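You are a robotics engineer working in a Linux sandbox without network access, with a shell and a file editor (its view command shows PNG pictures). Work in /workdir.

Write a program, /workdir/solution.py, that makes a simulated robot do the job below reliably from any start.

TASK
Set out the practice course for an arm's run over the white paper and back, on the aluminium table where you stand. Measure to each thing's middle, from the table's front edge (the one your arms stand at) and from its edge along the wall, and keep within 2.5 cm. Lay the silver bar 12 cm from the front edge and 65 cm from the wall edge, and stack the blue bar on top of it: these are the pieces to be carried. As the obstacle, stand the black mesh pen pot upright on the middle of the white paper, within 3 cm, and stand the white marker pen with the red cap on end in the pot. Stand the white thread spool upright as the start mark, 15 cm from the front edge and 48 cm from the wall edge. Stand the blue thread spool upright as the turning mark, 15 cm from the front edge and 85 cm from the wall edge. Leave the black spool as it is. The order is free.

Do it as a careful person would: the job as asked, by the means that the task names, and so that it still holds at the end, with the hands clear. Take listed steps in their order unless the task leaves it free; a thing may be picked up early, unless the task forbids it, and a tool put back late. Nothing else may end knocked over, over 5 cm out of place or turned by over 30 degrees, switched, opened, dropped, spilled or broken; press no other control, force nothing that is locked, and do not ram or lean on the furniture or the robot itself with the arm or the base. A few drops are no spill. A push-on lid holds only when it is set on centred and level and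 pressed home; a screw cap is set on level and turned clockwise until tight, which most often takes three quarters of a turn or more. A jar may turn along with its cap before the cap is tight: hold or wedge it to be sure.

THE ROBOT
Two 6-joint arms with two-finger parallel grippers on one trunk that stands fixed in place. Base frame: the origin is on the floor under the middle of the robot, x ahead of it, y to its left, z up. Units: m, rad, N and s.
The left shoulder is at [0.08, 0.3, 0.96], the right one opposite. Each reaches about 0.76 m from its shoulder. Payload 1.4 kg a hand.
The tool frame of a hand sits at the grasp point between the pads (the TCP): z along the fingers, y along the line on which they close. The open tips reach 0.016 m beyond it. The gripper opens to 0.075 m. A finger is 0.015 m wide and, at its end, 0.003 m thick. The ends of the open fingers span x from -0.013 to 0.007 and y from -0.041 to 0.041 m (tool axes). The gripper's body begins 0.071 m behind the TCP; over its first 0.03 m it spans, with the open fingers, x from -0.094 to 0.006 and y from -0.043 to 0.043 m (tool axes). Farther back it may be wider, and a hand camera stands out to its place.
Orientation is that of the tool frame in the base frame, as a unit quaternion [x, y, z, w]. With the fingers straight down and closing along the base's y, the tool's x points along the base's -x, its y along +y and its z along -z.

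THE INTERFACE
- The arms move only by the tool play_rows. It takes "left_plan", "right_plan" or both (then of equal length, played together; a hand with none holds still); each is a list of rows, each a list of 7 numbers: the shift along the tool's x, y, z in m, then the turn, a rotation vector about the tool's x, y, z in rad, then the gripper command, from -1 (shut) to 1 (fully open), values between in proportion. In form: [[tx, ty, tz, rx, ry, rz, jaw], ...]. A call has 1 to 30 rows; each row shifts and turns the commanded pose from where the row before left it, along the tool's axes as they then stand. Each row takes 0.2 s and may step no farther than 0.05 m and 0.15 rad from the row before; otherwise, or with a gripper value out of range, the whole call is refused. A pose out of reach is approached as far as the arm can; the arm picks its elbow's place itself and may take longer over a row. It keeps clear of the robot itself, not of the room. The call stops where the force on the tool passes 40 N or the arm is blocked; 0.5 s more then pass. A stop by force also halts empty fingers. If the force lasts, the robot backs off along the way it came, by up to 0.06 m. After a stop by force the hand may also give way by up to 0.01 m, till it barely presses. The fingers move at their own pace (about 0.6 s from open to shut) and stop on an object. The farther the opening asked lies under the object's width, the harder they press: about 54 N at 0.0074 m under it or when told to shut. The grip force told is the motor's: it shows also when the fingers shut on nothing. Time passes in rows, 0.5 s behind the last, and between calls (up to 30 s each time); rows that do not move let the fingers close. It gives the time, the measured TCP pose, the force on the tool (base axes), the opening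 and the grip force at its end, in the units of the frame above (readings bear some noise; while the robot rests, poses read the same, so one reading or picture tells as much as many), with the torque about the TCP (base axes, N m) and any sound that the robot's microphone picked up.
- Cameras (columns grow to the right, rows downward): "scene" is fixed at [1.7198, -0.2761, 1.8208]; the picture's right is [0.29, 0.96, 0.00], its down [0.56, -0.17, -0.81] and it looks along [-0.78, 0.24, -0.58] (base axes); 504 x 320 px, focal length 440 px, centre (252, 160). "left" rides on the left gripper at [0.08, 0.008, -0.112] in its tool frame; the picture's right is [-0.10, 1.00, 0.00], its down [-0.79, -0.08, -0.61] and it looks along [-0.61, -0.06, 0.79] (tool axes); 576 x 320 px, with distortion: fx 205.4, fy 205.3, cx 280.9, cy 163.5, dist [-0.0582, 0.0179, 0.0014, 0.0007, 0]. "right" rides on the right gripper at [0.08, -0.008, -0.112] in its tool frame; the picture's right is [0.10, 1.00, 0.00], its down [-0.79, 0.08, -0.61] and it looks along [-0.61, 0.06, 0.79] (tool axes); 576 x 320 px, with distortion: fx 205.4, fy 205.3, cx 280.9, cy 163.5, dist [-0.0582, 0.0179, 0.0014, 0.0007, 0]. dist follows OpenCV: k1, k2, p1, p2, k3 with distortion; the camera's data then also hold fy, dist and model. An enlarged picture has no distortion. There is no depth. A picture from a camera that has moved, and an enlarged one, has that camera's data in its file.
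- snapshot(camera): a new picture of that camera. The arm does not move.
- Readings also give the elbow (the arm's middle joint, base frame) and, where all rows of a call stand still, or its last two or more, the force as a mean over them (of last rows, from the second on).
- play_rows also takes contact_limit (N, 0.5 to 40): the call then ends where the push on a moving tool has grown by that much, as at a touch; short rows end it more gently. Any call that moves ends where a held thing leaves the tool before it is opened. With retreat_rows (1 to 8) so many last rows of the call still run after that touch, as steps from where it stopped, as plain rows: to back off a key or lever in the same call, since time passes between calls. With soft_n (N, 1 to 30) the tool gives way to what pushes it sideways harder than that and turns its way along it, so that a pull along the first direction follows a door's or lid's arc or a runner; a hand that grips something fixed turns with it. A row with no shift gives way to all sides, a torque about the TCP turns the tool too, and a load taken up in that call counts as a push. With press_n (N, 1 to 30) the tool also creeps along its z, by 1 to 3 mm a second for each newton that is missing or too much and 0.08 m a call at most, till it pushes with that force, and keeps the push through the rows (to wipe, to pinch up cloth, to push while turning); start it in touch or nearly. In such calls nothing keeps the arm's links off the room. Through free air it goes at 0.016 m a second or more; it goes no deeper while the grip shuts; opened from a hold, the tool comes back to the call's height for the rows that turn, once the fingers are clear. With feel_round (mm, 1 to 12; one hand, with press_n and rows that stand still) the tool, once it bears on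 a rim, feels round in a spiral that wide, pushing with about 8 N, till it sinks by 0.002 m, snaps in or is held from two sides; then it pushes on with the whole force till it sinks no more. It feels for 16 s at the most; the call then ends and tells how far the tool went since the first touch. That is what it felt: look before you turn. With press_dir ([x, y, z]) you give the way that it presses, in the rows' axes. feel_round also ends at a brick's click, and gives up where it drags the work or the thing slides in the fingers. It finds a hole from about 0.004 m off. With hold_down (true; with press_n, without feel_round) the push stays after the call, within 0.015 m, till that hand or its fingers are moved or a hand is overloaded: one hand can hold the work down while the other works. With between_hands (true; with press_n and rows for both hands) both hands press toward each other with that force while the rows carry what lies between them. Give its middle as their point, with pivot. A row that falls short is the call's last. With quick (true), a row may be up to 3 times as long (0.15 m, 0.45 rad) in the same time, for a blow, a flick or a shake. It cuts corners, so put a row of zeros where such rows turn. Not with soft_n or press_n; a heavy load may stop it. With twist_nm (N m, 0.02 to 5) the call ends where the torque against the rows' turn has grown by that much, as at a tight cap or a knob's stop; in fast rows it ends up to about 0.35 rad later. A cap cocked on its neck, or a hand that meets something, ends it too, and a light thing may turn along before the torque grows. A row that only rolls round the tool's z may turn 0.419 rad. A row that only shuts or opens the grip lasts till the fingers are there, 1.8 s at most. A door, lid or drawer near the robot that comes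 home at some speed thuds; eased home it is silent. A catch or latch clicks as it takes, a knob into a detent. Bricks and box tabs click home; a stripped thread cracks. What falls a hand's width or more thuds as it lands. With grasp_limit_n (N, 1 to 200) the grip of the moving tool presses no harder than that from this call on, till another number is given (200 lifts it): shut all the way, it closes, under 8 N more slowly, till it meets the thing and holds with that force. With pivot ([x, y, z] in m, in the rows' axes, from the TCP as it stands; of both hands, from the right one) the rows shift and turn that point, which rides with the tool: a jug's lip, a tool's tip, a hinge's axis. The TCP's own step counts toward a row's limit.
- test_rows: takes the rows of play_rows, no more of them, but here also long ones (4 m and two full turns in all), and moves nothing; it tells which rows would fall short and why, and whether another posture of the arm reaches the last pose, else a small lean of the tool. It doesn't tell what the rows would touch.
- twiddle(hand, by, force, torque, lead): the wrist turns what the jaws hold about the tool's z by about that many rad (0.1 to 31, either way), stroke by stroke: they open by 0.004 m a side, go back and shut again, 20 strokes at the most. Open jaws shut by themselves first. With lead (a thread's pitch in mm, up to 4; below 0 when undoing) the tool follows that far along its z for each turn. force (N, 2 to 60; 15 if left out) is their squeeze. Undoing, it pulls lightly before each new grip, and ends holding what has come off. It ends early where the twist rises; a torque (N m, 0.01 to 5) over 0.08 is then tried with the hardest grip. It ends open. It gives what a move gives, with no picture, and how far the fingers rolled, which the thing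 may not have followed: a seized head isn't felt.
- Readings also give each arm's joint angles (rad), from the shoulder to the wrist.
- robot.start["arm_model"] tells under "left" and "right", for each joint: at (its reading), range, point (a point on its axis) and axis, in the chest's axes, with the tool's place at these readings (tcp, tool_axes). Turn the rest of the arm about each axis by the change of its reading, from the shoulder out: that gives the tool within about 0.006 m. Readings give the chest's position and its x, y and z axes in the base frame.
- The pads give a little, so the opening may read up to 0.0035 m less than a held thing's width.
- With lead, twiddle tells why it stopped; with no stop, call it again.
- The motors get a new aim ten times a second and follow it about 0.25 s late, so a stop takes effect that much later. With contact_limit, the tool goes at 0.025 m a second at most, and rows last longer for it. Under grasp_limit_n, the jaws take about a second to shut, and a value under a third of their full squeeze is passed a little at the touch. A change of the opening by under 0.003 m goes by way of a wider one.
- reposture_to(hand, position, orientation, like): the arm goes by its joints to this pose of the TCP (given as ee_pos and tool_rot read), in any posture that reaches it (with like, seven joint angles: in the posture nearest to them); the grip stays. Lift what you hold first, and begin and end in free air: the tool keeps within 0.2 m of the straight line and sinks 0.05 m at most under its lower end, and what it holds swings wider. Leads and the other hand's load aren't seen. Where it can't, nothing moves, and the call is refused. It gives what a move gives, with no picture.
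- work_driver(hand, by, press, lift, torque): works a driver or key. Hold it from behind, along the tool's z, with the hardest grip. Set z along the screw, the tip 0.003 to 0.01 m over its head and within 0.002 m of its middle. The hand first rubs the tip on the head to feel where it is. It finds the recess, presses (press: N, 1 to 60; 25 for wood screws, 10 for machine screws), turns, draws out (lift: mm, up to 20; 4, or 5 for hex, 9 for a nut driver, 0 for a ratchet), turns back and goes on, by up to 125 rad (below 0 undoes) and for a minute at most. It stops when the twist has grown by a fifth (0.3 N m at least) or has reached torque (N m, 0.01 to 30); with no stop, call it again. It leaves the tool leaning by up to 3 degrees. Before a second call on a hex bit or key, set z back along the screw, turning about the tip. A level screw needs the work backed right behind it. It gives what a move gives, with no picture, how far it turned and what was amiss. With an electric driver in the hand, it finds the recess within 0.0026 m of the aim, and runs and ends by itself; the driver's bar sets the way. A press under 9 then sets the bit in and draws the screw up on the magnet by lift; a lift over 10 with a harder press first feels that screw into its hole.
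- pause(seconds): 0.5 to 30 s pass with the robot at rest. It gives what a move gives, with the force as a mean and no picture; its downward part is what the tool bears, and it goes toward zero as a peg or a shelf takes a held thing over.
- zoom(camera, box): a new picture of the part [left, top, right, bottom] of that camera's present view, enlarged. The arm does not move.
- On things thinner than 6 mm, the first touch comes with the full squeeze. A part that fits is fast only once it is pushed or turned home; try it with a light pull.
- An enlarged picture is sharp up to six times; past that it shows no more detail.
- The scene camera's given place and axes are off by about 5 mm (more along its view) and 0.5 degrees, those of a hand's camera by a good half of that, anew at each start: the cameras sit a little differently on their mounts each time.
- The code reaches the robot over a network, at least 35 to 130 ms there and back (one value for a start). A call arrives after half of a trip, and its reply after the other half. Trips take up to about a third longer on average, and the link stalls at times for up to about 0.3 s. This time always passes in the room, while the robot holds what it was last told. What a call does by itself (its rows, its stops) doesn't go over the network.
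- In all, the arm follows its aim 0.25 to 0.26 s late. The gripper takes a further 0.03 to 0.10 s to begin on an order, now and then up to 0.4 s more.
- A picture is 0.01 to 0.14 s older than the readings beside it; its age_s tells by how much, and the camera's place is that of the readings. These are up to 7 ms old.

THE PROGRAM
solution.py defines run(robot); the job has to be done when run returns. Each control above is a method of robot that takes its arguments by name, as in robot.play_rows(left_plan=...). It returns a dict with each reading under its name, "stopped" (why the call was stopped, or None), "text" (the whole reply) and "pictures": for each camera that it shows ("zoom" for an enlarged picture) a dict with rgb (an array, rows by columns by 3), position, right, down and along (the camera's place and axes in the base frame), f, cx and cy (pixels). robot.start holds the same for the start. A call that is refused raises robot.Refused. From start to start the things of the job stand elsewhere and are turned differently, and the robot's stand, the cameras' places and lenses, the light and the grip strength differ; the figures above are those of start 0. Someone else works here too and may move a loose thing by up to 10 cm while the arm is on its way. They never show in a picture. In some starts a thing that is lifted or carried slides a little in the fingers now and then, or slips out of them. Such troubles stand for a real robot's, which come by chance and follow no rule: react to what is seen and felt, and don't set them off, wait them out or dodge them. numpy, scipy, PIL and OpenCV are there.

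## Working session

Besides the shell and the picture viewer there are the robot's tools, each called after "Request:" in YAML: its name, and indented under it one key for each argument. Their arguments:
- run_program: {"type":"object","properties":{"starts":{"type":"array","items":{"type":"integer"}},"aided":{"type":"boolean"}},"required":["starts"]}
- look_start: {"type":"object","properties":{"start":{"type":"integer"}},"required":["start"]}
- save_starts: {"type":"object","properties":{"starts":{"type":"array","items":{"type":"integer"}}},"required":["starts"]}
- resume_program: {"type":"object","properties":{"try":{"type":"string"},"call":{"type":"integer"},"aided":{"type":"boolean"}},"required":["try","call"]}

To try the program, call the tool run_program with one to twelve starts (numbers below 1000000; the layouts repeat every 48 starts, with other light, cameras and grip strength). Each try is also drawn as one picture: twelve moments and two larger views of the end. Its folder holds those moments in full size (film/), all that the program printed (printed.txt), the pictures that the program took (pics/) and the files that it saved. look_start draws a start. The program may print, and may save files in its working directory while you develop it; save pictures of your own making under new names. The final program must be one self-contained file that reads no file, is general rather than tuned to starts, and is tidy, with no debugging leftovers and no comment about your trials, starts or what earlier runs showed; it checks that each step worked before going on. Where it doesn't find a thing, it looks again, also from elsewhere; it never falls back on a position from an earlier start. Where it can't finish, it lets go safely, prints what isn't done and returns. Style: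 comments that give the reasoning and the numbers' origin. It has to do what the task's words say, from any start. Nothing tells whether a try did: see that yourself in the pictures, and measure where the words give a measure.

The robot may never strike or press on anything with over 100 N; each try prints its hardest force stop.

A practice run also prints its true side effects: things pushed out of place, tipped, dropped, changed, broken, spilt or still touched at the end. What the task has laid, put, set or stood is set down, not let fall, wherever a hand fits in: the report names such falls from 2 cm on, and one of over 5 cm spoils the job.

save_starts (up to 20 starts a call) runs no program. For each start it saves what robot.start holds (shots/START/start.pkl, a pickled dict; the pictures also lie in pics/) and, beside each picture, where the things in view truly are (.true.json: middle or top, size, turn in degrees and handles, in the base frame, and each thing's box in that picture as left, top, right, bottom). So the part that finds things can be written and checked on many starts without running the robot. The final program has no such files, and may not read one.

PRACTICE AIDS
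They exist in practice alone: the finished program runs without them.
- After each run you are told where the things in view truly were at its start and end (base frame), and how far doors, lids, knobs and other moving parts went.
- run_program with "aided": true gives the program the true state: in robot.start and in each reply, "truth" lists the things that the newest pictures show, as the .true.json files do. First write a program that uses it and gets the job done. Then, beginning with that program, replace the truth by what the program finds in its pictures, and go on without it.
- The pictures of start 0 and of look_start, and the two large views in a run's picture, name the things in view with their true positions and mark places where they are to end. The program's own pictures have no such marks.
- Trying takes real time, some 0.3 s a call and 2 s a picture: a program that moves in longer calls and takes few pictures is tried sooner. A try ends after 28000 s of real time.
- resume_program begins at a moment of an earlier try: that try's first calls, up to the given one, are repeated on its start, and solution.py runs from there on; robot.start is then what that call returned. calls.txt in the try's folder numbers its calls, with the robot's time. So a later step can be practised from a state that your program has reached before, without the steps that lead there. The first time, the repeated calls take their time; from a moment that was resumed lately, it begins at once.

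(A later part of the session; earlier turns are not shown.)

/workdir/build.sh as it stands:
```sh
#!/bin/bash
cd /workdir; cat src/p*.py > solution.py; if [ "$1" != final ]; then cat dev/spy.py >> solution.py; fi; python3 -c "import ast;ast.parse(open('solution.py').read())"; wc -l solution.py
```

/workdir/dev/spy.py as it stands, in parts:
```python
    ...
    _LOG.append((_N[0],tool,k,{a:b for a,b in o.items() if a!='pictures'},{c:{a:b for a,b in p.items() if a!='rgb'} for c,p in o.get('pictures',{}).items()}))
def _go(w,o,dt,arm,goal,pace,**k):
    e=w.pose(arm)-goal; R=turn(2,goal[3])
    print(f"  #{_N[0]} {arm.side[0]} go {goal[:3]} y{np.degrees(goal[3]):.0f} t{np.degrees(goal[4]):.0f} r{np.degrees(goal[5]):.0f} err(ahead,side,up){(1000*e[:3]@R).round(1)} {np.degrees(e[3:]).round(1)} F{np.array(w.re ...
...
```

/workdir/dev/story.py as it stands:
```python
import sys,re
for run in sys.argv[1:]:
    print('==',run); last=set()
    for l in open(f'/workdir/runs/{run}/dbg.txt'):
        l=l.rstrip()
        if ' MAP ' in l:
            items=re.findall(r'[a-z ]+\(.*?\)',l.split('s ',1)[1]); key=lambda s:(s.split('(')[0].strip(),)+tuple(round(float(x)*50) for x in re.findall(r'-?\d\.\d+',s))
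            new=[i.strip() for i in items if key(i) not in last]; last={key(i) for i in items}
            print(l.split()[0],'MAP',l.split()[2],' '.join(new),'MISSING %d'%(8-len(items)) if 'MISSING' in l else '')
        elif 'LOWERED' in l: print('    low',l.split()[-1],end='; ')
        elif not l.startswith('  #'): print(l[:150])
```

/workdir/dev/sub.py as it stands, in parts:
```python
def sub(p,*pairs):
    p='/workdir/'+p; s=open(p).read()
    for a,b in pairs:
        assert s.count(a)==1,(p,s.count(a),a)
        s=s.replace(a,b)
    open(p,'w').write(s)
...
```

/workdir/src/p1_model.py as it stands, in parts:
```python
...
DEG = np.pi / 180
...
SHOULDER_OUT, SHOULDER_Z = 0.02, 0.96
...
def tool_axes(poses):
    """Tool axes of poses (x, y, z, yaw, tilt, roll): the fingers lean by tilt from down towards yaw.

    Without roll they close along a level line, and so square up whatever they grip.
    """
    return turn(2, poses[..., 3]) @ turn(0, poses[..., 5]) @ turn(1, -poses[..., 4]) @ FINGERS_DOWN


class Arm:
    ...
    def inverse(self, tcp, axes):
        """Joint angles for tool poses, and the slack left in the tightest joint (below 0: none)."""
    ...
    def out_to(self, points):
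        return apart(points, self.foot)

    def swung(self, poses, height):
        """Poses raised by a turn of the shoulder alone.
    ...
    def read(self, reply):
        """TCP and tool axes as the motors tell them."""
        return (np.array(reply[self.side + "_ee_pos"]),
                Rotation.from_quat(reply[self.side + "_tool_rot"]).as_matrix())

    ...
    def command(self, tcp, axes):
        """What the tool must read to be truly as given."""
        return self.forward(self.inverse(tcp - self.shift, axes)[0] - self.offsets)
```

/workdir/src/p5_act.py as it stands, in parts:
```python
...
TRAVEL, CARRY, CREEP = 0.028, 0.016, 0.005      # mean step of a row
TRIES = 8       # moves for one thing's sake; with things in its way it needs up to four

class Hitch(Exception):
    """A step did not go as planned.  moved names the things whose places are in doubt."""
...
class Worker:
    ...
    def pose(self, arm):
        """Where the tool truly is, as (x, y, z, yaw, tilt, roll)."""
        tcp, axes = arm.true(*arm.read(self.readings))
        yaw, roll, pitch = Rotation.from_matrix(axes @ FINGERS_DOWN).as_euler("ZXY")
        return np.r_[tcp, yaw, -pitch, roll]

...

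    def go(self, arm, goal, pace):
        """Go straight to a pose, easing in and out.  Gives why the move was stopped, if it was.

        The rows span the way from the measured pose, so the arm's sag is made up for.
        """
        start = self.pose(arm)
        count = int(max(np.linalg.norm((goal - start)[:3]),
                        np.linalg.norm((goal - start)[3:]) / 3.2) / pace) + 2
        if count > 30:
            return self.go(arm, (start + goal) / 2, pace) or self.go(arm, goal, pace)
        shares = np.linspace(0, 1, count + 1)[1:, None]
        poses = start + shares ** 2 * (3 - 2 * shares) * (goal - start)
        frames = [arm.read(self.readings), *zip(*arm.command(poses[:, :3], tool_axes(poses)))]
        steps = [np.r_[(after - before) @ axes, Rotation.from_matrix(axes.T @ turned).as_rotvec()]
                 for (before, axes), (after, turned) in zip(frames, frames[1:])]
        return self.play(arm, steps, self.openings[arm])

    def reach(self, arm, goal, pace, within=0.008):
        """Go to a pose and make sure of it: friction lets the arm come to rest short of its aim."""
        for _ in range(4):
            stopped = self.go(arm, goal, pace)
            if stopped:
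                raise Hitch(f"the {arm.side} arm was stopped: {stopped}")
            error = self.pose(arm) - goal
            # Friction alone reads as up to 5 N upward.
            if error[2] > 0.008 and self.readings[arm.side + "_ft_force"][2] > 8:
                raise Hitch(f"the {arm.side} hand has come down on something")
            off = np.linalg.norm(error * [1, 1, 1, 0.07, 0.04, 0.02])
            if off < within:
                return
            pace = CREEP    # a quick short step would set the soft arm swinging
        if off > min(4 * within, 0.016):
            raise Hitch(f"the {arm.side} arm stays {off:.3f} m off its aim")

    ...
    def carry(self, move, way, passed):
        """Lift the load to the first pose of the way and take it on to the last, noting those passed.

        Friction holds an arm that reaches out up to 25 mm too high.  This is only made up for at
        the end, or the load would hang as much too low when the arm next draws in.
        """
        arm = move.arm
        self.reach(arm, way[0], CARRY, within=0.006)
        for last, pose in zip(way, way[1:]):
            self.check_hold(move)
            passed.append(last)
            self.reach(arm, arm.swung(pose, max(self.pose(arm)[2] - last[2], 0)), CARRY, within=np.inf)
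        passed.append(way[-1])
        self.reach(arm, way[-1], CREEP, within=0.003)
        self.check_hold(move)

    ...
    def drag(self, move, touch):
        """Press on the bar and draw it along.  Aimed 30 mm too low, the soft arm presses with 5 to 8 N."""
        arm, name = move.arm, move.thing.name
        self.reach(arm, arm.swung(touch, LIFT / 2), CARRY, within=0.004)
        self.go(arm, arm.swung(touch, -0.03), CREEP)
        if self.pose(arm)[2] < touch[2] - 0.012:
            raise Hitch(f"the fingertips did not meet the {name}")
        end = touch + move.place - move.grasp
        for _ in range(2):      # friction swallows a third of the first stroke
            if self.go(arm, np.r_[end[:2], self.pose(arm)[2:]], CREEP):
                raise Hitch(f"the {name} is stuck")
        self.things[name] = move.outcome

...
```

```bash
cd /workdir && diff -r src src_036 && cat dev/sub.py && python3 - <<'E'
import sys
sys.path.insert(0,'dev')
from sub import *
sub('src/p5_act.py',
('''TRIES = 8 ''','''# Friction: after a lift, the shoulder's aim turns about this far forward before the joint follows.
SHOULDER_PLAY = 1.3 * DEG
TRIES = 8 '''),
('''    def go(self, arm, goal, pace):
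        """Go straight to a pose, easing in and out.  Gives why the move was stopped, if it was.

        The rows span the way from the measured pose, so the arm's sag is made up for.
        """''','''    def go(self, arm, goal, pace, lead=0.0):
        """Go straight to a pose, easing in and out.  Gives why the move was stopped, if it was.

        The rows span the way from the measured pose, so the arm's sag is made up for.  While the
        shoulder turns forward its aim runs ahead by lead; a last row takes that back.
        """'''),
('''        if count > 30:
            return self.go(arm, (start + goal) / 2, pace) or self.go(arm, goal, pace)
        shares = np.linspace(0, 1, count + 1)[1:, None]
        poses = start + shares ** 2 * (3 - 2 * shares) * (goal - start)
        frames = [arm.read(self.readings), *zip(*arm.command(poses[:, :3], tool_axes(poses)))]
''','''        if count >= 30:
            return self.go(arm, (start + goal) / 2, pace, lead) or self.go(arm, goal, pace, lead)
        shares = np.linspace(0, 1, count + 1)[:, None]
        poses = start + shares ** 2 * (3 - 2 * shares) * (goal - start)
        forward = np.diff(arm.inverse(poses[:, :3], tool_axes(poses))[0][:, 1]) > 0
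        poses = arm.swung(poses[1:], -lead * forward * (arm.out_to(poses[1:, :3]) - SHOULDER_OUT))
        if lead:
            poses = np.vstack([poses, goal])
        frames = [arm.read(self.readings), *zip(*arm.command(poses[:, :3], tool_axes(poses)))]
'''),
('''    def reach(self, arm, goal, pace, within=0.008):''','''    def reach(self, arm, goal, pace, within=0.008, lead=0.0):'''),
('''            stopped = self.go(arm, goal, pace)
            if stopped:
                raise Hitch(f"the {arm.side} arm was stopped''','''            stopped = self.go(arm, goal, pace, lead)
            if stopped:
                raise Hitch(f"the {arm.side} arm was stopped'''),
('''        """Lift the load to the first pose of the way and take it on to the last, noting those passed.

        Friction holds an arm that reaches out up to 25 mm too high.  This is only made up for at
        the end, or the load would hang as much too low when the arm next draws in.
        """''','''        """Lift the load to the first pose of the way and take it on to the last, noting those passed.

        Without a lead, the shoulder's play would hold a load that goes outward 10 to 20 mm too high.
        """'''),
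('''            self.reach(arm, arm.swung(pose, max(self.pose(arm)[2] - last[2], 0)), CARRY, within=np.inf)
''','''            self.reach(arm, pose, CARRY, within=np.inf, lead=SHOULDER_PLAY)
'''))
sub('dev/spy.py',("def _go(w,o,dt,arm,goal,pace,**k):","def _go(w,o,dt,arm,goal,pace,k=0):"))
E
./build.sh; awk 'length>105{print FILENAME": "FNR": "length}' src/*.py; ls runs | tail -30; python3 dev/t54.py 'runs/03[0-2]*'; echo; python3 dev/t54.py 'runs/03[0-2]*' all
```

```text
def sub(p,*pairs):
    p='/workdir/'+p; s=open(p).read()
    for a,b in pairs:
        assert s.count(a)==1,(p,s.count(a),a)
        s=s.replace(a,b)
    open(p,'w').write(s)
def cut(p,a,b,new):
    p='/workdir/'+p; s=open(p).read(); i=s.index(a); j=s.index(b,i) if b else len(s); open(p,'w').write(s[:i]+new+s[j:])
1958 solution.py
src/p5_act.py: 392: 107
033_start32
033_start33
033_start34
033_start35
033_start36
033_start37
033_start38
033_start39
033_start40
033_start41
033_start42
034_start37
035_start133
035_start181
035_start528
035_start529
035_start530
035_start85
036_start181
036_start229
036_start277
036_start325
036_start373
036_start531
037_start532
037_start533
037_start534
037_start535
037_start536
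037_start537
blue ba out      n  9 r 0.45 up mm  10.4 sd  2.8 [6,16] deg 1.38 horiz 1.8
blue ba between  n  5 r 0.45 up mm   4.0 sd  2.4 [1,7] deg 0.56 horiz 4.0
blue ba in       n 36 r 0.44 up mm  -0.9 sd  3.3 [-8,4] deg -0.13 horiz 3.7
blue sp out      n 29 r 0.46 up mm   8.7 sd  1.9 [5,13] deg 1.12 horiz 3.1
blue sp between  n  3 r 0.42 up mm   5.3 sd  1.9 [3,8] deg 0.76 horiz 3.2
blue sp in       n  4 r 0.46 up mm   1.2 sd  0.7 [0,2] deg 0.16 horiz 2.2
marker  out      n 39 r 0.49 up mm   9.2 sd  5.7 [-11,17] deg 1.12 horiz 3.7
marker  between  n  4 r 0.43 up mm   3.9 sd  2.0 [1,6] deg 0.53 horiz 2.3
marker  in       n 31 r 0.45 up mm   0.3 sd  3.5 [-7,6] deg 0.03 horiz 2.7
pot     out      n 29 r 0.70 up mm  18.6 sd  5.2 [8,35] deg 1.57 horiz 4.3
pot     between  n  3 r 0.66 up mm   2.0 sd  3.2 [-2,5] deg 0.17 horiz 2.5
pot     in       n  9 r 0.61 up mm  -2.6 sd  2.4 [-7,2] deg -0.27 horiz 4.0
silver  out      n  1 r 0.55 up mm  17.5 sd  0.0 [18,18] deg 1.90 horiz 5.3
silver  in       n 36 r 0.44 up mm  -2.1 sd  2.5 [-11,1] deg -0.28 horiz 3.5
white s out      n 11 r 0.57 up mm  10.4 sd  7.1 [1,27] deg 1.07 horiz 4.9
white s between  n  1 r 0.50 up mm   6.7 sd  0.0 [7,7] deg 0.80 horiz 4.1
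white s in       n 24 r 0.47 up mm  -0.3 sd  3.9 [-14,5] deg -0.02 horiz 2.2

blue ba out      n 27 r 0.46 up mm   5.9 sd  4.7 [-2,16] deg 0.78 horiz 2.1
blue ba between  n 11 r 0.44 up mm   4.3 sd  3.4 [-0,10] deg 0.60 horiz 3.4
blue ba in       n 50 r 0.44 up mm  -0.8 sd  3.2 [-8,6] deg -0.11 horiz 3.2
blue sp out      n 29 r 0.46 up mm   8.7 sd  1.9 [5,13] deg 1.12 horiz 3.1
blue sp between  n  3 r 0.42 up mm   5.3 sd  1.9 [3,8] deg 0.76 horiz 3.2
blue sp in       n  4 r 0.46 up mm   1.2 sd  0.7 [0,2] deg 0.16 horiz 2.2
marker  out      n 96 r 0.54 up mm   5.4 sd  6.2 [-11,19] deg 0.63 horiz 3.3
marker  between  n 10 r 0.51 up mm   4.5 sd  4.2 [-1,14] deg 0.51 horiz 2.6
marker  in       n 40 r 0.47 up mm  -1.8 sd  5.3 [-15,6] deg -0.17 horiz 2.7
pot     out      n 34 r 0.70 up mm  15.9 sd  7.9 [-0,35] deg 1.35 horiz 4.2
pot     between  n  4 r 0.66 up mm   3.2 sd  3.5 [-2,7] deg 0.27 horiz 2.0
pot     in       n 12 r 0.62 up mm  -4.0 sd  5.2 [-19,2] deg -0.40 horiz 3.6
silver  out      n  1 r 0.55 up mm  17.5 sd  0.0 [18,18] deg 1.90 horiz 5.3
silver  in       n 36 r 0.44 up mm  -2.1 sd  2.5 [-11,1] deg -0.28 horiz 3.5
white s out      n 20 r 0.51 up mm   8.0 sd  6.3 [1,27] deg 0.91 horiz 3.7
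white s between  n  8 r 0.47 up mm   4.2 sd 10.0 [-21,11] deg 0.66 horiz 2.6
white s in       n 61 r 0.44 up mm  -0.8 sd  4.5 [-14,6] deg -0.10 horiz 1.9
```

```bash
cd /workdir && python3 - <<'E'
import sys
sys.path.insert(0,'dev')
from sub import *
sub('src/p5_act.py',
('''        """Press on the bar and draw it along.  Aimed 30 mm too low, the soft arm presses with 5 to 8 N."""''',
'''        """Press on the bar and draw it along.  Aimed 30 mm too low, the arm presses with 5 to 8 N."""'''))
E
./build.sh; awk 'length>105{print FILENAME": "FNR": "length}' src/*.py; python3 -c "
for s in range(538,560): print(s, s%48, end='; ')"
```

```text
1958 solution.py
538 10; 539 11; 540 12; 541 13; 542 14; 543 15; 544 16; 545 17; 546 18; 547 19; 548 20; 549 21; 550 22; 551 23; 552 24; 553 25; 554 26; 555 27; 556 28; 557 29; 558 30; 559 31; 
```

Request:
run_program:
  starts: [421,469,538,539,540,541,543,544]
  aided: true

```text
start 421: the program ran to its end; ended at 604 s after 543 calls; force stops 0; side effects: none; picture: runs/038_start421/film.png
truly, at the start (base frame, m): raw aluminium bar middle [0.726, 0.11, 0.863], turned -87.0 degrees; aluminium table top top [0.871, 0.146, 0.85], turned -90.0 degrees; finished anodised bar middle [0.7, 0.397, 0.862], turned 32.0 degrees; pen pot middle [0.642, -0.247, 0.899], turned -95.0 degrees; sheet of paper middle [0.718, 0.102, 0.85]; marker pen middle [0.552, 0.175, 0.859], turned -129.0 degrees; part-used thread spool middle [0.472, -0.027, 0.895], turned 90.0 degrees; part-used thread spool middle [0.514, -0.235, 0.895], turned -11.0 degrees; computer plug middle [0.43, -0.55, 0.838], turned -90.0 degrees; thread spool middle [0.647, 0.495, 0.895], turned -90.0 degrees; power lead middle [0.636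, -0.551, 0.836]; keyboard lead middle [0.674, -0.603, 0.82]
truly, at the end (base frame, m): raw aluminium bar middle [0.486, 0.092, 0.862], turned -90.0 degrees; aluminium table top top [0.871, 0.146, 0.85], turned -90.0 degrees; finished anodised bar middle [0.489, 0.089, 0.887], turned -90.0 degrees; pen pot middle [0.715, 0.115, 0.899], turned -106.0 degrees; sheet of paper middle [0.719, 0.107, 0.85]; marker pen middle [0.73, 0.11, 0.92], turned -20.0 degrees; part-used thread spool middle [0.51, 0.263, 0.895], turned 125.0 degrees; part-used thread spool middle [0.509, -0.106, 0.895], turned 5.0 degrees; computer plug middle [0.43, -0.55, 0.838], turned -90.0 degrees
truly, parts that move: main switch turns from 0 (shut) to 90 (open) degrees: 90 at the start, 90 to 90 on the way, 90 at the end; feeder ram slides from 0 (shut) to 124 (open) mm: 0 at the start, 0 to 0 on the way, 0 at the end
The course is set out.

start 469: the program ran to its end; ended at 547 s after 478 calls; force stops 0; side effects: none; picture: runs/038_start469/film.png
truly, at the start (base frame, m): raw aluminium bar middle [0.726, 0.11, 0.863], turned -87.0 degrees; aluminium table top top [0.871, 0.146, 0.85], turned -90.0 degrees; finished anodised bar middle [0.7, 0.397, 0.862], turned 32.0 degrees; pen pot middle [0.642, -0.247, 0.899], turned -95.0 degrees; sheet of paper middle [0.718, 0.102, 0.85]; marker pen middle [0.552, 0.175, 0.859], turned -129.0 degrees; part-used thread spool middle [0.472, -0.027, 0.895], turned 90.0 degrees; part-used thread spool middle [0.514, -0.235, 0.895], turned -11.0 degrees; computer plug middle [0.43, -0.55, 0.838], turned -90.0 degrees; thread spool middle [0.647, 0.495, 0.895], turned -90.0 degrees; power lead middle [0.636,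 -0.551, 0.836]; keyboard lead middle [0.674, -0.603, 0.82]
truly, at the end (base frame, m): raw aluminium bar middle [0.486, 0.087, 0.862], turned -89.0 degrees; aluminium table top top [0.871, 0.146, 0.85], turned -90.0 degrees; finished anodised bar middle [0.486, 0.085, 0.887], turned -89.0 degrees; pen pot middle [0.712, 0.104, 0.899], turned -99.0 degrees; sheet of paper middle [0.718, 0.086, 0.85]; marker pen middle [0.726, 0.102, 0.919], turned -16.0 degrees; part-used thread spool middle [0.507, 0.259, 0.895], turned 124.0 degrees; part-used thread spool middle [0.51, -0.109, 0.895], turned 4.0 degrees; computer plug middle [0.43, -0.55, 0.838], turned -90.0 degrees
truly, parts that move: main switch turns from 0 (shut) to 90 (open) degrees: 90 at the start, 90 to 90 on the way, 90 at the end; feeder ram slides from 0 (shut) to 124 (open) mm: 0 at the start, 0 to 0 on the way, 0 at the end
The course is set out.

start 538: the program ran to its end; ended at 474 s after 491 calls; force stops 0; side effects: none; picture: runs/038_start538/film.png
truly, at the start (base frame, m): raw aluminium bar middle [0.676, 0.11, 0.863], turned -87.0 degrees; aluminium table top top [0.822, 0.146, 0.85], turned -90.0 degrees; finished anodised bar middle [0.652, 0.313, 0.862], turned -65.0 degrees; pen pot middle [0.698, -0.101, 0.899], turned 88.0 degrees; sheet of paper middle [0.668, 0.102, 0.85]; marker pen middle [0.447, 0.304, 0.859], turned 16.0 degrees; part-used thread spool middle [0.393, -0.084, 0.895], turned -76.0 degrees; part-used thread spool middle [0.45, -0.242, 0.895], turned 137.0 degrees; computer plug middle [0.38, -0.55, 0.838], turned -90.0 degrees; thread spool middle [0.597, 0.495, 0.895], turned -90.0 degrees; power lead middle [0.586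, -0.551, 0.836]; keyboard lead middle [0.624, -0.603, 0.82]
truly, at the end (base frame, m): raw aluminium bar middle [0.432, 0.088, 0.862], turned -91.0 degrees; aluminium table top top [0.822, 0.146, 0.85], turned -90.0 degrees; finished anodised bar middle [0.435, 0.085, 0.887], turned -91.0 degrees; pen pot middle [0.681, 0.11, 0.899], turned 85.0 degrees; sheet of paper middle [0.679, 0.115, 0.85]; marker pen middle [0.695, 0.106, 0.92], turned -17.0 degrees; part-used thread spool middle [0.458, 0.261, 0.895], turned -32.0 degrees; part-used thread spool middle [0.459, -0.108, 0.895], turned 155.0 degrees; computer plug middle [0.38, -0.55, 0.838], turned -90.0 degrees
truly, parts that move: main switch turns from 0 (shut) to 90 (open) degrees: 90 at the start, 90 to 90 on the way, 90 at the end; feeder ram slides from 0 (shut) to 124 (open) mm: 0 at the start, 0 to 0 on the way, 0 at the end
Looking again: the right arm was stopped: stopped in row 1 (right hand): the held thing left the tool; the commanded pose is now the measured one
The course is set out.

start 539: the program ran to its end; ended at 434 s after 390 calls; force stops 0; side effects: none; picture: runs/038_start539/film.png
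truly, at the start (base frame, m): raw aluminium bar middle [0.668, 0.096, 0.863], turned -87.0 degrees; aluminium table top top [0.822, 0.146, 0.85], turned -90.0 degrees; finished anodised bar middle [0.585, 0.362, 0.862], turned -63.0 degrees; pen pot middle [0.582, -0.187, 0.899], turned -173.0 degrees; sheet of paper middle [0.668, 0.102, 0.85]; marker pen middle [0.431, 0.158, 0.859], turned -162.0 degrees; part-used thread spool middle [0.404, -0.024, 0.895], turned -115.0 degrees; part-used thread spool middle [0.433, -0.249, 0.895], turned 110.0 degrees; computer plug middle [0.38, -0.55, 0.838], turned -90.0 degrees; thread spool middle [0.597, 0.495, 0.895], turned -90.0 degrees; power lead middle [0.586, -0.551, 0.836]; keyboard lead middle [0.624, -0.603, 0.82]
truly, at the end (base frame, m): aluminium table top top [0.822, 0.146, 0.85], turned -90.0 degrees; finished anodised bar middle [0.433, 0.086, 0.887], turned -91.0 degrees; pen pot middle [0.676, 0.107, 0.899], turned -156.0 degrees; sheet of paper middle [0.674, 0.11, 0.85]; marker pen middle [0.691, 0.104, 0.92], turned -7.0 degrees; part-used thread spool middle [0.459, 0.26, 0.895], turned -78.0 degrees; part-used thread spool middle [0.461, -0.107, 0.895], turned 128.0 degrees; computer plug middle [0.38, -0.55, 0.838], turned -90.0 degrees
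truly, parts that move: main switch turns from 0 (shut) to 90 (open) degrees: 90 at the start, 90 to 90 on the way, 90 at the end; feeder ram slides from 0 (shut) to 124 (open) mm: 0 at the start, 0 to 0 on the way, 0 at the end
The course is set out.

start 540: the program ran to its end; ended at 508 s after 427 calls; force stops 0; side effects: none; picture: runs/038_start540/film.png
truly, at the start (base frame, m): raw aluminium bar middle [0.665, 0.145, 0.863], turned -88.0 degrees; aluminium table top top [0.822, 0.196, 0.85], turned -90.0 degrees; finished anodised bar middle [0.607, 0.39, 0.862], turned -149.0 degrees; pen pot middle [0.594, -0.071, 0.899], turned 177.0 degrees; sheet of paper middle [0.668, 0.152, 0.85]; marker pen middle [0.357, 0.14, 0.859], turned -150.0 degrees; part-used thread spool middle [0.409, 0.024, 0.895], turned -87.0 degrees; part-used thread spool middle [0.454, -0.241, 0.895], turned 74.0 degrees; computer plug middle [0.38, -0.5, 0.838], turned -90.0 degrees; thread spool middle [0.597, 0.545, 0.895], turned -90.0 degrees; power lead middle [0.586, -0.501, 0.836]; main switch middle [0.22, 0.63, 0.748], turned to 90.0 degrees (shut 0.0, open 90.0); keyboard lead middle [0.624, -0.553, 0.82]
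truly, at the end (base frame, m): raw aluminium bar middle [0.431, 0.142, 0.862], turned -90.0 degrees; aluminium table top top [0.822, 0.196, 0.85], turned -90.0 degrees; finished anodised bar middle [0.435, 0.14, 0.887], turned -90.0 degrees; pen pot middle [0.67, 0.145, 0.899], turned -164.0 degrees; sheet of paper middle [0.666, 0.144, 0.85]; marker pen middle [0.684, 0.139, 0.919], turned -12.0 degrees; part-used thread spool middle [0.458, 0.314, 0.895], turned -47.0 degrees; part-used thread spool middle [0.458, -0.055, 0.895], turned 97.0 degrees; computer plug middle [0.38, -0.5, 0.838], turned -90.0 degrees; main switch middle [0.22, 0.63, 0.748], turned to 90.0 degrees (shut 0.0, open 90.0)
truly, parts that move: main switch turns from 0 (shut) to 90 (open) degrees: 90 at the start, 90 to 90 on the way, 90 at the end; feeder ram slides from 0 (shut) to 124 (open) mm: 0 at the start, 0 to 0 on the way, 0 at the end
The course is set out.

start 541: the program ran to its end; ended at 521 s after 525 calls; force stops 0; side effects: none; picture: runs/038_start541/film.png
truly, at the start (base frame, m): raw aluminium bar middle [0.666, 0.106, 0.863], turned -87.0 degrees; aluminium table top top [0.822, 0.146, 0.85], turned -90.0 degrees; finished anodised bar middle [0.563, 0.362, 0.862], turned -95.0 degrees; pen pot middle [0.638, -0.247, 0.899], turned 6.0 degrees; sheet of paper middle [0.668, 0.102, 0.85]; marker pen middle [0.359, 0.17, 0.859], turned 74.0 degrees; part-used thread spool middle [0.436, -0.108, 0.895], turned 38.0 degrees; part-used thread spool middle [0.467, -0.198, 0.895], turned 145.0 degrees; computer plug middle [0.38, -0.55, 0.838], turned -90.0 degrees; thread spool middle [0.597, 0.495, 0.895], turned -90.0 degrees;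 power lead middle [0.586, -0.551, 0.836]; keyboard lead middle [0.624, -0.603, 0.82]
truly, at the end (base frame, m): raw aluminium bar middle [0.433, 0.092, 0.862], turned -91.0 degrees; aluminium table top top [0.822, 0.146, 0.85], turned -90.0 degrees; finished anodised bar middle [0.433, 0.093, 0.887], turned -91.0 degrees; pen pot middle [0.672, 0.103, 0.899], turned 14.0 degrees; sheet of paper middle [0.67, 0.096, 0.85]; marker pen middle [0.672, 0.104, 0.922], turned -13.0 degrees; part-used thread spool middle [0.463, 0.264, 0.895], turned 80.0 degrees; part-used thread spool middle [0.459, -0.105, 0.895], turned 157.0 degrees; computer plug middle [0.38, -0.55, 0.838], turned -90.0 degrees
truly, parts that move: main switch turns from 0 (shut) to 90 (open) degrees: 90 at the start, 90 to 90 on the way, 90 at the end; feeder ram slides from 0 (shut) to 124 (open) mm: 0 at the start, 0 to 0 on the way, 0 at the end
Looking again: the left arm was stopped: stopped in row 15 (left hand): the held thing left the tool; the commanded pose is now the measured one
The course is set out.

start 543: the program ran to its end; ended at 500 s after 432 calls; force stops 0; side effects: none; picture: runs/038_start543/film.png
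truly, at the start (base frame, m): raw aluminium bar middle [0.713, 0.159, 0.863], turned -88.0 degrees; aluminium table top top [0.871, 0.196, 0.85], turned -90.0 degrees; finished anodised bar middle [0.592, 0.354, 0.862], turned 115.0 degrees; pen pot middle [0.7, -0.19, 0.899], turned 98.0 degrees; sheet of paper middle [0.718, 0.152, 0.85]; marker pen middle [0.438, 0.321, 0.859], turned 50.0 degrees; part-used thread spool middle [0.499, 0.0, 0.895], turned 166.0 degrees; part-used thread spool middle [0.523, -0.266, 0.895], turned 90.0 degrees; computer plug middle [0.43, -0.5, 0.838], turned -90.0 degrees; power lead middle [0.636, -0.501, 0.836]; thread spool middle [0.647, 0.545, 0.895], turned -90.0 degrees; keyboard lead middle [0.674, -0.553, 0.82]
truly, at the end (base frame, m): raw aluminium bar middle [0.486, 0.143, 0.862], turned -91.0 degrees; aluminium table top top [0.871, 0.196, 0.85], turned -90.0 degrees; finished anodised bar middle [0.486, 0.142, 0.887], turned 90.0 degrees; pen pot middle [0.718, 0.165, 0.899], turned 152.0 degrees; sheet of paper middle [0.714, 0.175, 0.85]; marker pen middle [0.731, 0.16, 0.92], turned -13.0 degrees; part-used thread spool middle [0.51, 0.317, 0.895], turned -158.0 degrees; part-used thread spool middle [0.508, -0.052, 0.895], turned 115.0 degrees; computer plug middle [0.43, -0.5, 0.838], turned -90.0 degrees
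truly, parts that move: main switch turns from 0 (shut) to 90 (open) degrees: 90 at the start, 90 to 90 on the way, 90 at the end; feeder ram slides from 0 (shut) to 124 (open) mm: 0 at the start, 0 to 0 on the way, 0 at the end
The course is set out.

start 544: the program ran to its end; ended at 508 s after 491 calls; force stops 0; side effects: none; picture: runs/038_start544/film.png
truly, at the start (base frame, m): raw aluminium bar middle [0.677, 0.098, 0.863], turned -87.0 degrees; aluminium table top top [0.822, 0.146, 0.85], turned -90.0 degrees; finished anodised bar middle [0.554, 0.348, 0.862], turned -81.0 degrees; pen pot middle [0.722, -0.127, 0.899], turned 179.0 degrees; sheet of paper middle [0.668, 0.102, 0.85]; marker pen middle [0.47, 0.139, 0.859], turned -160.0 degrees; part-used thread spool middle [0.431, -0.091, 0.895], turned 133.0 degrees; part-used thread spool middle [0.46, -0.337, 0.895], turned -115.0 degrees; computer plug middle [0.38, -0.55, 0.838], turned -90.0 degrees; thread spool middle [0.597, 0.495, 0.895], turned -90.0 degrees; power lead middle [0.586, -0.551, 0.836]; keyboard lead middle [0.624, -0.603, 0.82]
truly, at the end (base frame, m): raw aluminium bar middle [0.43, 0.091, 0.862], turned -90.0 degrees; aluminium table top top [0.822, 0.146, 0.85], turned -90.0 degrees; finished anodised bar middle [0.434, 0.09, 0.887], turned -90.0 degrees; pen pot middle [0.668, 0.109, 0.899], turned -147.0 degrees; sheet of paper middle [0.66, 0.113, 0.85]; marker pen middle [0.785, 0.175, 0.86], turned 153.0 degrees; part-used thread spool middle [0.461, 0.262, 0.895], turned 171.0 degrees; part-used thread spool middle [0.459, -0.109, 0.895], turned -84.0 degrees; computer plug middle [0.38, -0.55, 0.838], turned -90.0 degrees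; thread spool middle [0.597, 0.495, 0.895], turned -90.0 degrees
truly, parts that move: main switch turns from 0 (shut) to 90 (open) degrees: 90 at the start, 90 to 90 on the way, 90 at the end; escape key slides from 0 (shut) to 3 (open) mm: -0 at the start, -0 to -0 on the way, -0 at the end
Not in place: marker
```

```bash
cd /workdir; python3 dev/story.py 038_start544 038_start421 038_start469; python3 dev/t54.py 'runs/038*' all
```

```text
== 038_start544
#35 MAP 19s paper(0.359,0.639) black s(0.289,0.245) blue sp(0.151,1.079) blue ba(0.246,0.392,9) marker(0.162,0.602,-161) white s(0.122,0.832) pot(0.414,0.868) silver (0.368,0.643,-178) 
#35 MOVE 2s left marker(0.162,0.602,-161) -> marker(0.120,0.270,45) tilt 0/0 way 3 h3
    low -0.8; #94 MAP 0s marker(0.118,0.271,45) 
#94 MOVE 0s left silver (0.369,0.643,-177) -> silver (0.120,0.650,0) tilt 53/53 way 1 h3
    low -1.8; #150 MAP 0s silver (0.122,0.650,180) 
#150 MOVE 0s left blue ba(0.246,0.393,8) -> blue ba(0.122,0.650,180,top) tilt 25/25 way 3 h7
    low 13.8; #209 MAP 0s blue ba(0.126,0.651,-0,top) 
#209 MOVE 1s left white s(0.122,0.832) -> white s(0.150,0.480) tilt 30/30 way 2 h3
    low -2.5; #265 MAP 0s white s(0.152,0.478) 
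#265 MOVE 0s right pot(0.414,0.868) -> pot(0.360,0.639) tilt 70/70 way 1 h3
    low 6.4; #325 MAP 0s paper(0.352,0.629) pot(0.359,0.631) 
#325 MOVE 0s right blue sp(0.150,1.078) -> blue sp(0.150,0.850) tilt 20/20 way 1 h3
    low -1.1; #379 MAP 0s blue sp(0.150,0.849) 
#379 MOVE 0s left marker(0.118,0.271,45) -> marker(0.359,0.631,lean0) tilt 15/95 way 3 h25
    low -10.9; #491 MAP 16s blue ba(0.126,0.650,0,top) marker(0.478,0.567,153) 
Not in place: marker
== 038_start421
#34 MAP 35s paper(0.360,0.642) black s(0.289,0.248) blue sp(0.155,0.980) blue ba(0.342,0.345,122) white s(0.114,0.771) pot(0.283,0.992) silver (0.367,0.634,-178) marker(0.195,0.569,-130) 
#34 MOVE 0s left marker(0.195,0.569,-130) -> marker(0.090,0.360,45) tilt -5/-5 way 1 h3
    low -0.4; #94 MAP 0s marker(0.091,0.362,45) 
#94 MOVE 0s left silver (0.368,0.634,-178) -> silver (0.120,0.650,0) tilt 53/53 way 1 h3
    low -4.0; #154 MAP 0s paper(0.361,0.626) silver (0.128,0.653,-180) 
#154 MOVE 4s left blue ba(0.342,0.347,122) -> blue ba(0.312,0.381,122) DRAG [0.695 0.397 0.892 0.152 0.785 0.   ]
#191 MAP 0s blue ba(0.304,0.368,97) 
#191 MOVE 1s left blue ba(0.304,0.368,97) -> blue ba(0.090,0.540,0) tilt 50/50 way 1 h3
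    low 4.0; #247 MAP 0s blue ba(0.102,0.543,-1) 
#247 MOVE 0s left blue ba(0.102,0.543,-1) -> blue ba(0.128,0.653,-180,top) tilt 25/25 way 2 h7
    low -1.3; #300 MAP 0s blue ba(0.131,0.655,-0,top) 
#300 MOVE 1s left white s(0.114,0.771) -> white s(0.150,0.480) tilt 25/25 way 3 h10
    low -0.4; #353 MAP 0s white s(0.152,0.480) 
#353 MOVE 1s right pot(0.283,0.992) -> pot(0.351,0.631) tilt 75/79 way 3 h5
    low 5.4; #413 MAP 0s paper(0.358,0.637) pot(0.354,0.628) 
#413 MOVE 0s right blue sp(0.155,0.979) -> blue sp(0.150,0.850) tilt 20/20 way 1 h3
    low -3.9; #467 MAP 0s blue sp(0.150,0.850) 
#467 MOVE 0s left marker(0.091,0.362,45) -> marker(0.354,0.628,lean0) tilt 10/90 way 2 h25
    low 0.5; #543 MAP 0s marker(0.375,0.628,-40,lean23) 
The course is set out.
== 038_start469
#32 MAP 35s paper(0.360,0.638) black s(0.290,0.244) blue sp(0.155,0.976) blue ba(0.342,0.341,122) white s(0.113,0.767) pot(0.283,0.988) silver (0.367,0.630,-178) marker(0.195,0.565,-130) 
#32 MOVE 0s left marker(0.195,0.565,-130) -> marker(0.120,0.360,0) tilt 30/30 way 1 h3
    low -4.3; #85 MAP 0s marker(0.121,0.357,1) 
#85 MOVE 0s left silver (0.367,0.630,-177) -> silver (0.120,0.650,0) tilt 53/53 way 1 h3
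    low -0.5; #132 MAP 0s silver (0.127,0.653,-179) 
#132 MOVE 4s left blue ba(0.342,0.342,122) -> blue ba(0.312,0.376,122) DRAG [0.694 0.398 0.892 0.33  0.785 0.   ]
#163 MAP 0s blue ba(0.301,0.361,88) 
#163 MOVE 1s left blue ba(0.301,0.361,88) -> blue ba(0.090,0.540,0) tilt 40/40 way 1 h3
    low -2.6; #210 MAP 0s blue ba(0.094,0.542,-2) 
#210 MOVE 0s left blue ba(0.094,0.542,-2) -> blue ba(0.127,0.653,-179,top) tilt 20/20 way 2 h6
    low -0.1; #256 MAP 0s blue ba(0.127,0.655,-1,top) 
#256 MOVE 1s left white s(0.113,0.767) -> white s(0.150,0.480) tilt 25/25 way 3 h10
    low -4.2; #303 MAP 0s white s(0.149,0.480) 
#303 MOVE 1s right pot(0.283,0.988) -> pot(0.349,0.634) tilt 75/79 way 3 h5
    low 3.1; #357 MAP 0s paper(0.359,0.655) pot(0.352,0.635) 
#357 MOVE 0s right blue sp(0.155,0.975) -> blue sp(0.150,0.850) tilt 20/20 way 1 h3
    low -3.8; #408 MAP 0s blue sp(0.151,0.849) 
#408 MOVE 0s left marker(0.121,0.357,1) -> marker(0.352,0.635,lean0) tilt 15/95 way 2 h25
    low -0.2; #478 MAP 0s marker(0.372,0.643,-20,lean17) 
The course is set out.
blue ba out      n  4 r 0.45 up mm   2.0 sd  4.1 [-4,6] deg 0.28 horiz 1.2
blue ba between  n  2 r 0.43 up mm   2.6 sd  0.4 [2,3] deg 0.36 horiz 2.5
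blue ba in       n 12 r 0.43 up mm   0.5 sd  3.8 [-3,10] deg 0.05 horiz 5.0
blue sp out      n  8 r 0.47 up mm   3.2 sd  1.9 [0,6] deg 0.40 horiz 2.7
marker  out      n 21 r 0.52 up mm  -0.7 sd  4.4 [-11,8] deg -0.05 horiz 2.3
marker  between  n  1 r 0.58 up mm   1.2 sd  0.0 [1,1] deg 0.12 horiz 0.3
marker  in       n 14 r 0.48 up mm  -0.2 sd  4.5 [-10,6] deg -0.06 horiz 2.0
pot     out      n 10 r 0.70 up mm   3.1 sd  3.9 [-5,8] deg 0.26 horiz 3.2
pot     between  n  1 r 0.63 up mm   1.8 sd  0.0 [2,2] deg 0.17 horiz 2.7
pot     in       n  3 r 0.60 up mm  -2.7 sd  0.8 [-4,-2] deg -0.28 horiz 2.4
silver  in       n  8 r 0.44 up mm  -2.5 sd  1.5 [-5,-0] deg -0.34 horiz 2.7
white s out      n  5 r 0.47 up mm   1.7 sd  3.3 [-1,8] deg 0.18 horiz 2.9
white s between  n  2 r 0.43 up mm   1.1 sd  2.5 [-1,4] deg 0.13 horiz 1.8
white s in       n 12 r 0.44 up mm   0.6 sd  3.3 [-5,5] deg 0.08 horiz 1.8
```

```bash
cd /workdir && grep -n "MOVE" runs/038_start544/dbg.txt | tail -3; awk '/MOVE.*marker/{p=1} p' runs/038_start544/dbg.txt | head -70 | cut -c1-210; ls runs/038_start544 | tail -50 | tr '\n' ' '
```

```text
151:#265 MOVE 0s right pot(0.414,0.868) -> pot(0.360,0.639) tilt 70/70 way 1 h3
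187:#325 MOVE 0s right blue sp(0.150,1.078) -> blue sp(0.150,0.850) tilt 20/20 way 1 h3
217:#379 MOVE 0s left marker(0.118,0.271,45) -> marker(0.359,0.631,lean0) tilt 15/95 way 3 h25
#35 MOVE 2s left marker(0.162,0.602,-161) -> marker(0.120,0.270,45) tilt 0/0 way 3 h3
  #36 l go [0.308 0.196 1.032] y-74 t12 r-1 err(ahead,side,up)[-3.9  0.2 -0.6] [0.5 0.  0.5] F[-1.1  0.8 -0.6] w50.1 g0  
  #37 l go [0.482 0.143 0.943] y-131 t0 r0 err(ahead,side,up)[ 2.7 -0.5  3.4] [-0.1  0.4 -0.1] F[-0.2  1.4  0.3] w50.1 g0  
  #47 aim corr [ 3.1 -2.7  0. ] 0.2
  #48 l go [0.485 0.14  0.898] y-130 t0 r0 err(ahead,side,up)[-0.7  3.9  3.8] [-0.4 -0.4  0.9] F[-0.4  1.5  1.1] w50.1 g0  
  #49 l go [0.485 0.14  0.898] y-130 t0 r0 err(ahead,side,up)[ 0.6 -0.4 -2.1] [-0.1 -0.1 -0.3] F[ 3.4 -2.1  2.2] w50.1 g0  
  #50 l go [0.485 0.14  0.868] y-130 t0 r0 err(ahead,side,up)[0.2 0.8 1.2] [-0.   0.1 -0. ] F[ 5.1 -2.1  0.7] w50.1 g0  
  #51 l fingers 0.000 -> w15.6 grip 58.8 z0.8683 F[-1.3  1.1  0.2]
  #52 PEEK gripped off(ahead,side,up) [-0.6  5.2 -0.3] {'yaw': -130.0, 'tilt': 0, 'foot_top_z': [0.85, 0.869]}
  #53 l go [0.49  0.138 0.896] y-130 t-1 r0 err(ahead,side,up)[-0.7 -1.1 -4.5] [-0.   0.6 -0.2] F[-3.2  1.2 -0.9] w15.6 g58  
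  #54 l go [0.375 0.237 0.896] y-72 t4 r0 err(ahead,side,up)[ 1.5  0.3 -2.4] [-0.9 -0.6  0. ] F[ 4.4 -1.3  0.6] w15.5 g59  CL
  #55 l go [0.392 0.349 0.895] y-20 t4 r0 err(ahead,side,up)[-4.8 -0.8 -2.7] [ 0.2 -0.5 -0.2] F[-2.6 -0.8 -2.8] w15.5 g59  CL
  #56 l go [0.408 0.463 0.896] y34 t4 r0 err(ahead,side,up)[-1.1 -1.  -0.6] [-0.1 -0.2 -0.9] F[ 2.5  1.  -1. ] w15.5 g59  CL
  #56 l go [0.408 0.463 0.896] y34 t4 r0 err(ahead,side,up)[-1.1 -1.  -0.6] [-0.1 -0.2 -0.9] F[ 2.5  1.  -1. ] w15.5 g59  CL
  #57 l go [0.423 0.464 0.896] y45 t4 r0 err(ahead,side,up)[0.5 0.7 0.9] [ 0.3 -0.  -0.1] F[-3.6 -1.2 -2.9] w15.5 g59  CL
  #58 l go [0.423 0.464 0.896] y45 t4 r0 err(ahead,side,up)[1.2 0.1 0.9] [ 0.2  0.2 -0. ] F[ 3.8  1.  -0.6] w15.5 g59  
  #68 PEEK above off(ahead,side,up) [0.8 6.3 0.2] {'yaw': 46.0, 'tilt': 5, 'foot_top_z': [0.874, 0.904]}
  #69 l go [0.421 0.463 0.887] y45 t3 r0 err(ahead,side,up)[1.5 0.4 7. ] [ 0.3  1.1 -0.1] F[-3.  -2.3 -0.1] w15.5 g59  
  #70 l go [0.42  0.464 0.884] y45 t2 r-0 err(ahead,side,up)[ 0.3 -0.3  0.5] [0.  0.1 0.3] F[-5.9 -2.7 -0.3] w15.5 g60  
  #71 l go [0.419 0.462 0.874] y45 t1 r0 err(ahead,side,up)[ 0.4 -1.8  1.7] [ 0.1  0.3 -0.4] F[1.5 0.7 1.8] w15.5 g59  
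  #72 l go [0.417 0.461 0.866] y45 t-0 r0 err(ahead,side,up)[-0.4 -0.7  1.6] [-0.2 -0.2 -0.2] F[-1.6 -1.7  0.8] w15.5 g59  
  #73 l go [0.416 0.46  0.858] y45 t-2 r0 err(ahead,side,up)[ 1.2 -1.3  9.5] [-0.2  0.9 -0.2] F[0. 0. 6.] w15.5 g59  
  #74 l go [0.418 0.461 0.873] y45 t0 r-0 err(ahead,side,up)[-1.2  0.6 -5.9] [ 0.  -0.9  0. ] F[-0.4 -0.6  4.1] w15.5 g59  
  #74 LOWERED -0.8
  #75 PEEK lowered off(ahead,side,up) [0.8 5.2 0.7] {'yaw': 45.0, 'tilt': 1, 'foot_top_z': [0.85, 0.868]}
  #76 l fingers 0.043 -> w43.7 grip 0.0 z0.8671 F[ 0.2 -3.   2.9]
  #77 l fingers 0.050 -> w49.6 grip 0.0 z0.8677 F[ 0.1 -2.5  3. ]
  #78 l go [0.43  0.455 0.896] y45 t4 r-3 err(ahead,side,up)[ -1.5  11.1 -17.7] [ 0.1 -1.9  3.4] F[ 0.1 -0.6 -1. ] w49.4 g0  
  #79 l go [0.43  0.455 0.896] y45 t4 r-3 err(ahead,side,up)[0.6 2.5 0.5] [-0.2  0.4  0.7] F[ 2.1  1.3 -1.4] w49.4 g0  
  #80 l go [0.425 0.453 0.943] y45 t-1 r-3 err(ahead,side,up)[-2.1 -1.2  8.1] [ 0.1  1.4 -0.5] F[-5.9 -3.5 -2. ] w49.4 g0  
  #81 l go [0.425 0.453 0.943] y45 t-1 r-3 err(ahead,side,up)[-0.3 -0.8 -0.6] [ 0.3 -0.4  0. ] F[-6.2 -3.8 -1.9] w49.4 g0  
  #82 l go [0.402 0.435 1.028] y47 t11 r-1 err(ahead,side,up)[ 5.4  2.1 -7. ] [-0.4 -0.8 -0.2] F[ 2.   1.2 -0.3] w49.4 g0  
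  #83 l go [0.402 0.435 1.028] y47 t11 r-1 err(ahead,side,up)[-0.8 -0.1  1. ] [-0.1 -0.   0.1] F[6.5 2.2 2.4] w49.4 g0  
  #84 l go [0.168 0.468 1.03 ] y57 t15 r0 err(ahead,side,up)[-0.5 -0.8  4.2] [ 0.4  0.9 -0.3] F[2.8 0.3 1.1] w49.4 g0  
  #85 l fingers 0.075 -> w74.6 grip 0.2 z1.0342 F[1.5 0.  1.4]
#94 MAP 0s paper(0.360,0.638) black s(0.288,0.244) blue sp(0.151,1.078) blue ba(0.245,0.393,8) marker(0.118,0.271,45) white s(0.122,0.832) pot(0.414,0.868) silver (0.369,0.643,-177) 
#94 MOVE 0s left silver (0.369,0.643,-177) -> silver (0.120,0.650,0) tilt 53/53 way 1 h3
  #95 l go [0.559 0.146 1.054] y14 t44 r-0 err(ahead,side,up)[-2.6  1.3  2.4] [ 0.3  0.  -0.6] F[-6.2  3.5 -5. ] w74.6 g0  
  #96 l go [0.589 0.124 1.018] y6 t45 r-0 err(ahead,side,up)[-0.3 -0.5  1.7] [ 0.2 -0.4  0.4] F[-6.6  4.5 -2.8] w74.6 g0  
  #97 l go [0.643 0.097 0.937] y3 t53 r0 err(ahead,side,up)[ 0.7 -1.4  5. ] [-0.1  0.6 -0.4] F[-0.4  2.   1.6] w74.6 g0  
  #107 aim corr [ 0.1 -2.7  0. ] -0.5
  #108 l go [0.663 0.095 0.897] y2 t53 r0 err(ahead,side,up)[-4.8 -3.6 -4.3] [ 0.  -0.7  0.3] F[-7.6  3.2 -0.2] w74.6 g0  
  #109 l go [0.663 0.095 0.897] y2 t53 r0 err(ahead,side,up)[ 2.1 -0.4 -1.3] [-0.2  0.3  0.2] F[-8.   3.3 -0.7] w74.6 g0  
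  #110 l go [0.677 0.096 0.87 ] y2 t53 r0 err(ahead,side,up)[-1.8  0.2 -0.1] [-0.2 -0.   0.1] F[-7.3  2.1  0. ] w74.6 g0  
  #111 l fingers 0.000 -> w24.3 grip 59.3 z0.8705 F[ 1.1 -1.3  0.8]
  #112 PEEK gripped off(ahead,side,up) [-0.5  0.6 -0.3] {'yaw': -88.0, 'tilt': 0, 'foot_top_z': [0.85, 0.875]}
  #113 l go [0.68  0.095 0.898] y2 t55 r0 err(ahead,side,up)[ -4.    1.7 -25.2] [-0.4 -2.8  0.6] F[ 2.8 -1.1 -2.8] w24.3 g60  
  #114 l go [0.68  0.095 0.898] y2 t55 r0 err(ahead,side,up)[-4.   1.5 -7.4] [-0.2 -1.2  0.3] F[-0.5 -0.4 -2.4] w24.3 g59  
  #115 l go [0.68  0.095 0.898] y2 t55 r0 err(ahead,side,up)[-0.6  1.9 -0.9] [ 0.3 -0.2  0.4] F[-0.2  0.9 -3. ] w24.3 g59  
  #116 l go [0.432 0.088 0.898] y0 t56 r0 err(ahead,side,up)[ 4.4  0.1 -2.8] [-0.6  0.9  0.5] F[ 4.5 -2.  -2.6] w24.3 g59  CL
  #117 l go [0.432 0.088 0.898] y0 t56 r0 err(ahead,side,up)[1.4 0.3 0.9] [ 0.3  1.  -0.4] F[ 3.  -1.9 -2.6] w24.3 g59  
  #127 PEEK above off(ahead,side,up) [1.3 3.2 1.6] {'yaw': -90.0, 'tilt': 4, 'foot_top_z': [0.877, 0.909]}
  #128 l go [0.43  0.089 0.889] y0 t55 r0 err(ahead,side,up)[-1.6  0.5  5.5] [0.2 0.5 0.1] F[ 0.4  0.1 -2.6] w24.3 g59  
  #129 l go [0.43  0.089 0.884] y0 t54 r0 err(ahead,side,up)[-0.4 -0.2  3.4] [-0.1  0.2  0.2] F[-0.6  0.3 -0.6] w24.3 g59  
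  #130 l go [0.429 0.09  0.878] y0 t53 r0 err(ahead,side,up)[-0.2 -1.7 -1.4] [-0.2 -0.3 -0.2] F[ 1.1 -2.  -1.2] w24.3 g59  
  #131 l go [0.427 0.091 0.866] y0 t52 r0 err(ahead,side,up)[ 1.3 -1.2  1.9] [-0.   0.4 -0.1] F[-0.7 -1.4  0.5] w24.3 g59  
  #132 l go [0.426 0.092 0.858] y0 t51 r0 err(ahead,side,up)[ 4.3 -2.4  9.8] [-0.2  1.7 -0.6] F[-3.3  1.3  4.4] w24.3 g59  
  #133 l go [0.431 0.089 0.875] y-0 t54 r-1 err(ahead,side,up)[-0.9  0.8 -6.5] [ 0.1 -0.9 -0.1] F[-1.5  1.   0.2] w24.3 g59  
  #133 LOWERED -1.8
  #134 PEEK lowered off(ahead,side,up) [-0.3  1.2  2.1] {'yaw': -90.0, 'tilt': 1, 'foot_top_z': [0.85, 0.876]}
  #135 l fingers 0.052 -> w52.7 grip 0.1 z0.8683 F[-2.4  2.1 -0.1]
  #136 l fingers 0.075 -> w74.9 grip 0.1 z0.8683 F[-1.9  0.6 -0.6]
  #137 l go [0.435 0.086 0.896] y0 t56 r-1 err(ahead,side,up)[ 1.3  1.8 -5.7] [ 0.7 -0.7 -0.4] F[ 1.   1.  -2.7] w74.9 g0  
  #138 l go [0.435 0.086 0.896] y0 t56 r-1 err(ahead,side,up)[-0.2  0.3 -0.6] [ 0.3 -0.2 -0.2] F[ 1.   0.9 -2.3] w74.9 g0  
  #139 l go [0.397 0.09  0.935] y0 t53 r-1 err(ahead,side,up)[ 0.6  1.1 -0.7] [-0.5  0.5  0.5] F[ 0.8  0.6 -2.2] w74.9 g0  
  #140 l go [0.416 0.083 1.035] y3 t54 r-0 err(ahead,side,up)[-2.4 -1.5  7. ] [-0.4  0.4 -0.6] F[-4.2  5.4 -4.6] w74.9 g0  
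  #141 l go [0.168 0.468 1.03 ] y57 t15 r0 err(ahead,side,up)[-4.8  0.  -0.5] [0.8 0.3 0.2] F[-1.1 -2.7 -3.2] w74.9 g0  
#150 MAP 0s paper(0.360,0.638) black s(0.288,0.244) blue sp(0.151,1.078) blue ba(0.246,0.393,8) marker(0.118,0.271,45) white s(0.122,0.832) pot(0.414,0.868) silver (0.122,0.650,180) 
#150 MOVE 0s left blue ba(0.246,0.393,8) -> blue ba(0.122,0.650,180,top) tilt 25/25 way 3 h7
  #151 l go [0.464 0.37  1.033] y14 t18 r0 err(ahead,side,up)[-2.3  2.6  4. ] [ 0.3  0.4 -0.1] F[4.2 1.4 3. ] w74.9 g0  
v134_left.jpg v150_scene.jpg v153_left.jpg v162_scene.jpg v169_left.jpg v186_scene.jpg v187_left.jpg v193_left.jpg v209_scene.jpg v212_left.jpg v221_scene.jpg v226_left.jpg v241_scene.jpg v242_left.jpg v249_left.jpg v265_scene.jpg v268_right.jpg v277_scene.jpg v282_right.jpg v296_scene.jpg v297_right.jpg v304_right.jpg v325_scene.jpg v329_right.jpg v338_scene.jpg v342_right.jpg v355_scene.jpg v356_right.jpg v363_right.jpg v379_scene.jpg v382_left.jpg v391_scene.jpg v395_left.jpg v396_left.jpg v412_scene.jpg v413_left.jpg v441_scene.jpg v442_left.jpg v460_scene.jpg v462_left.jpg v464_left.jpg v466_left.jpg v468_left.jpg v470_left.jpg v473_right.jpg v475_right.jpg v477_right.jpg v479_right.jpg v481_right.jpg v491_scene.jpg 
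```

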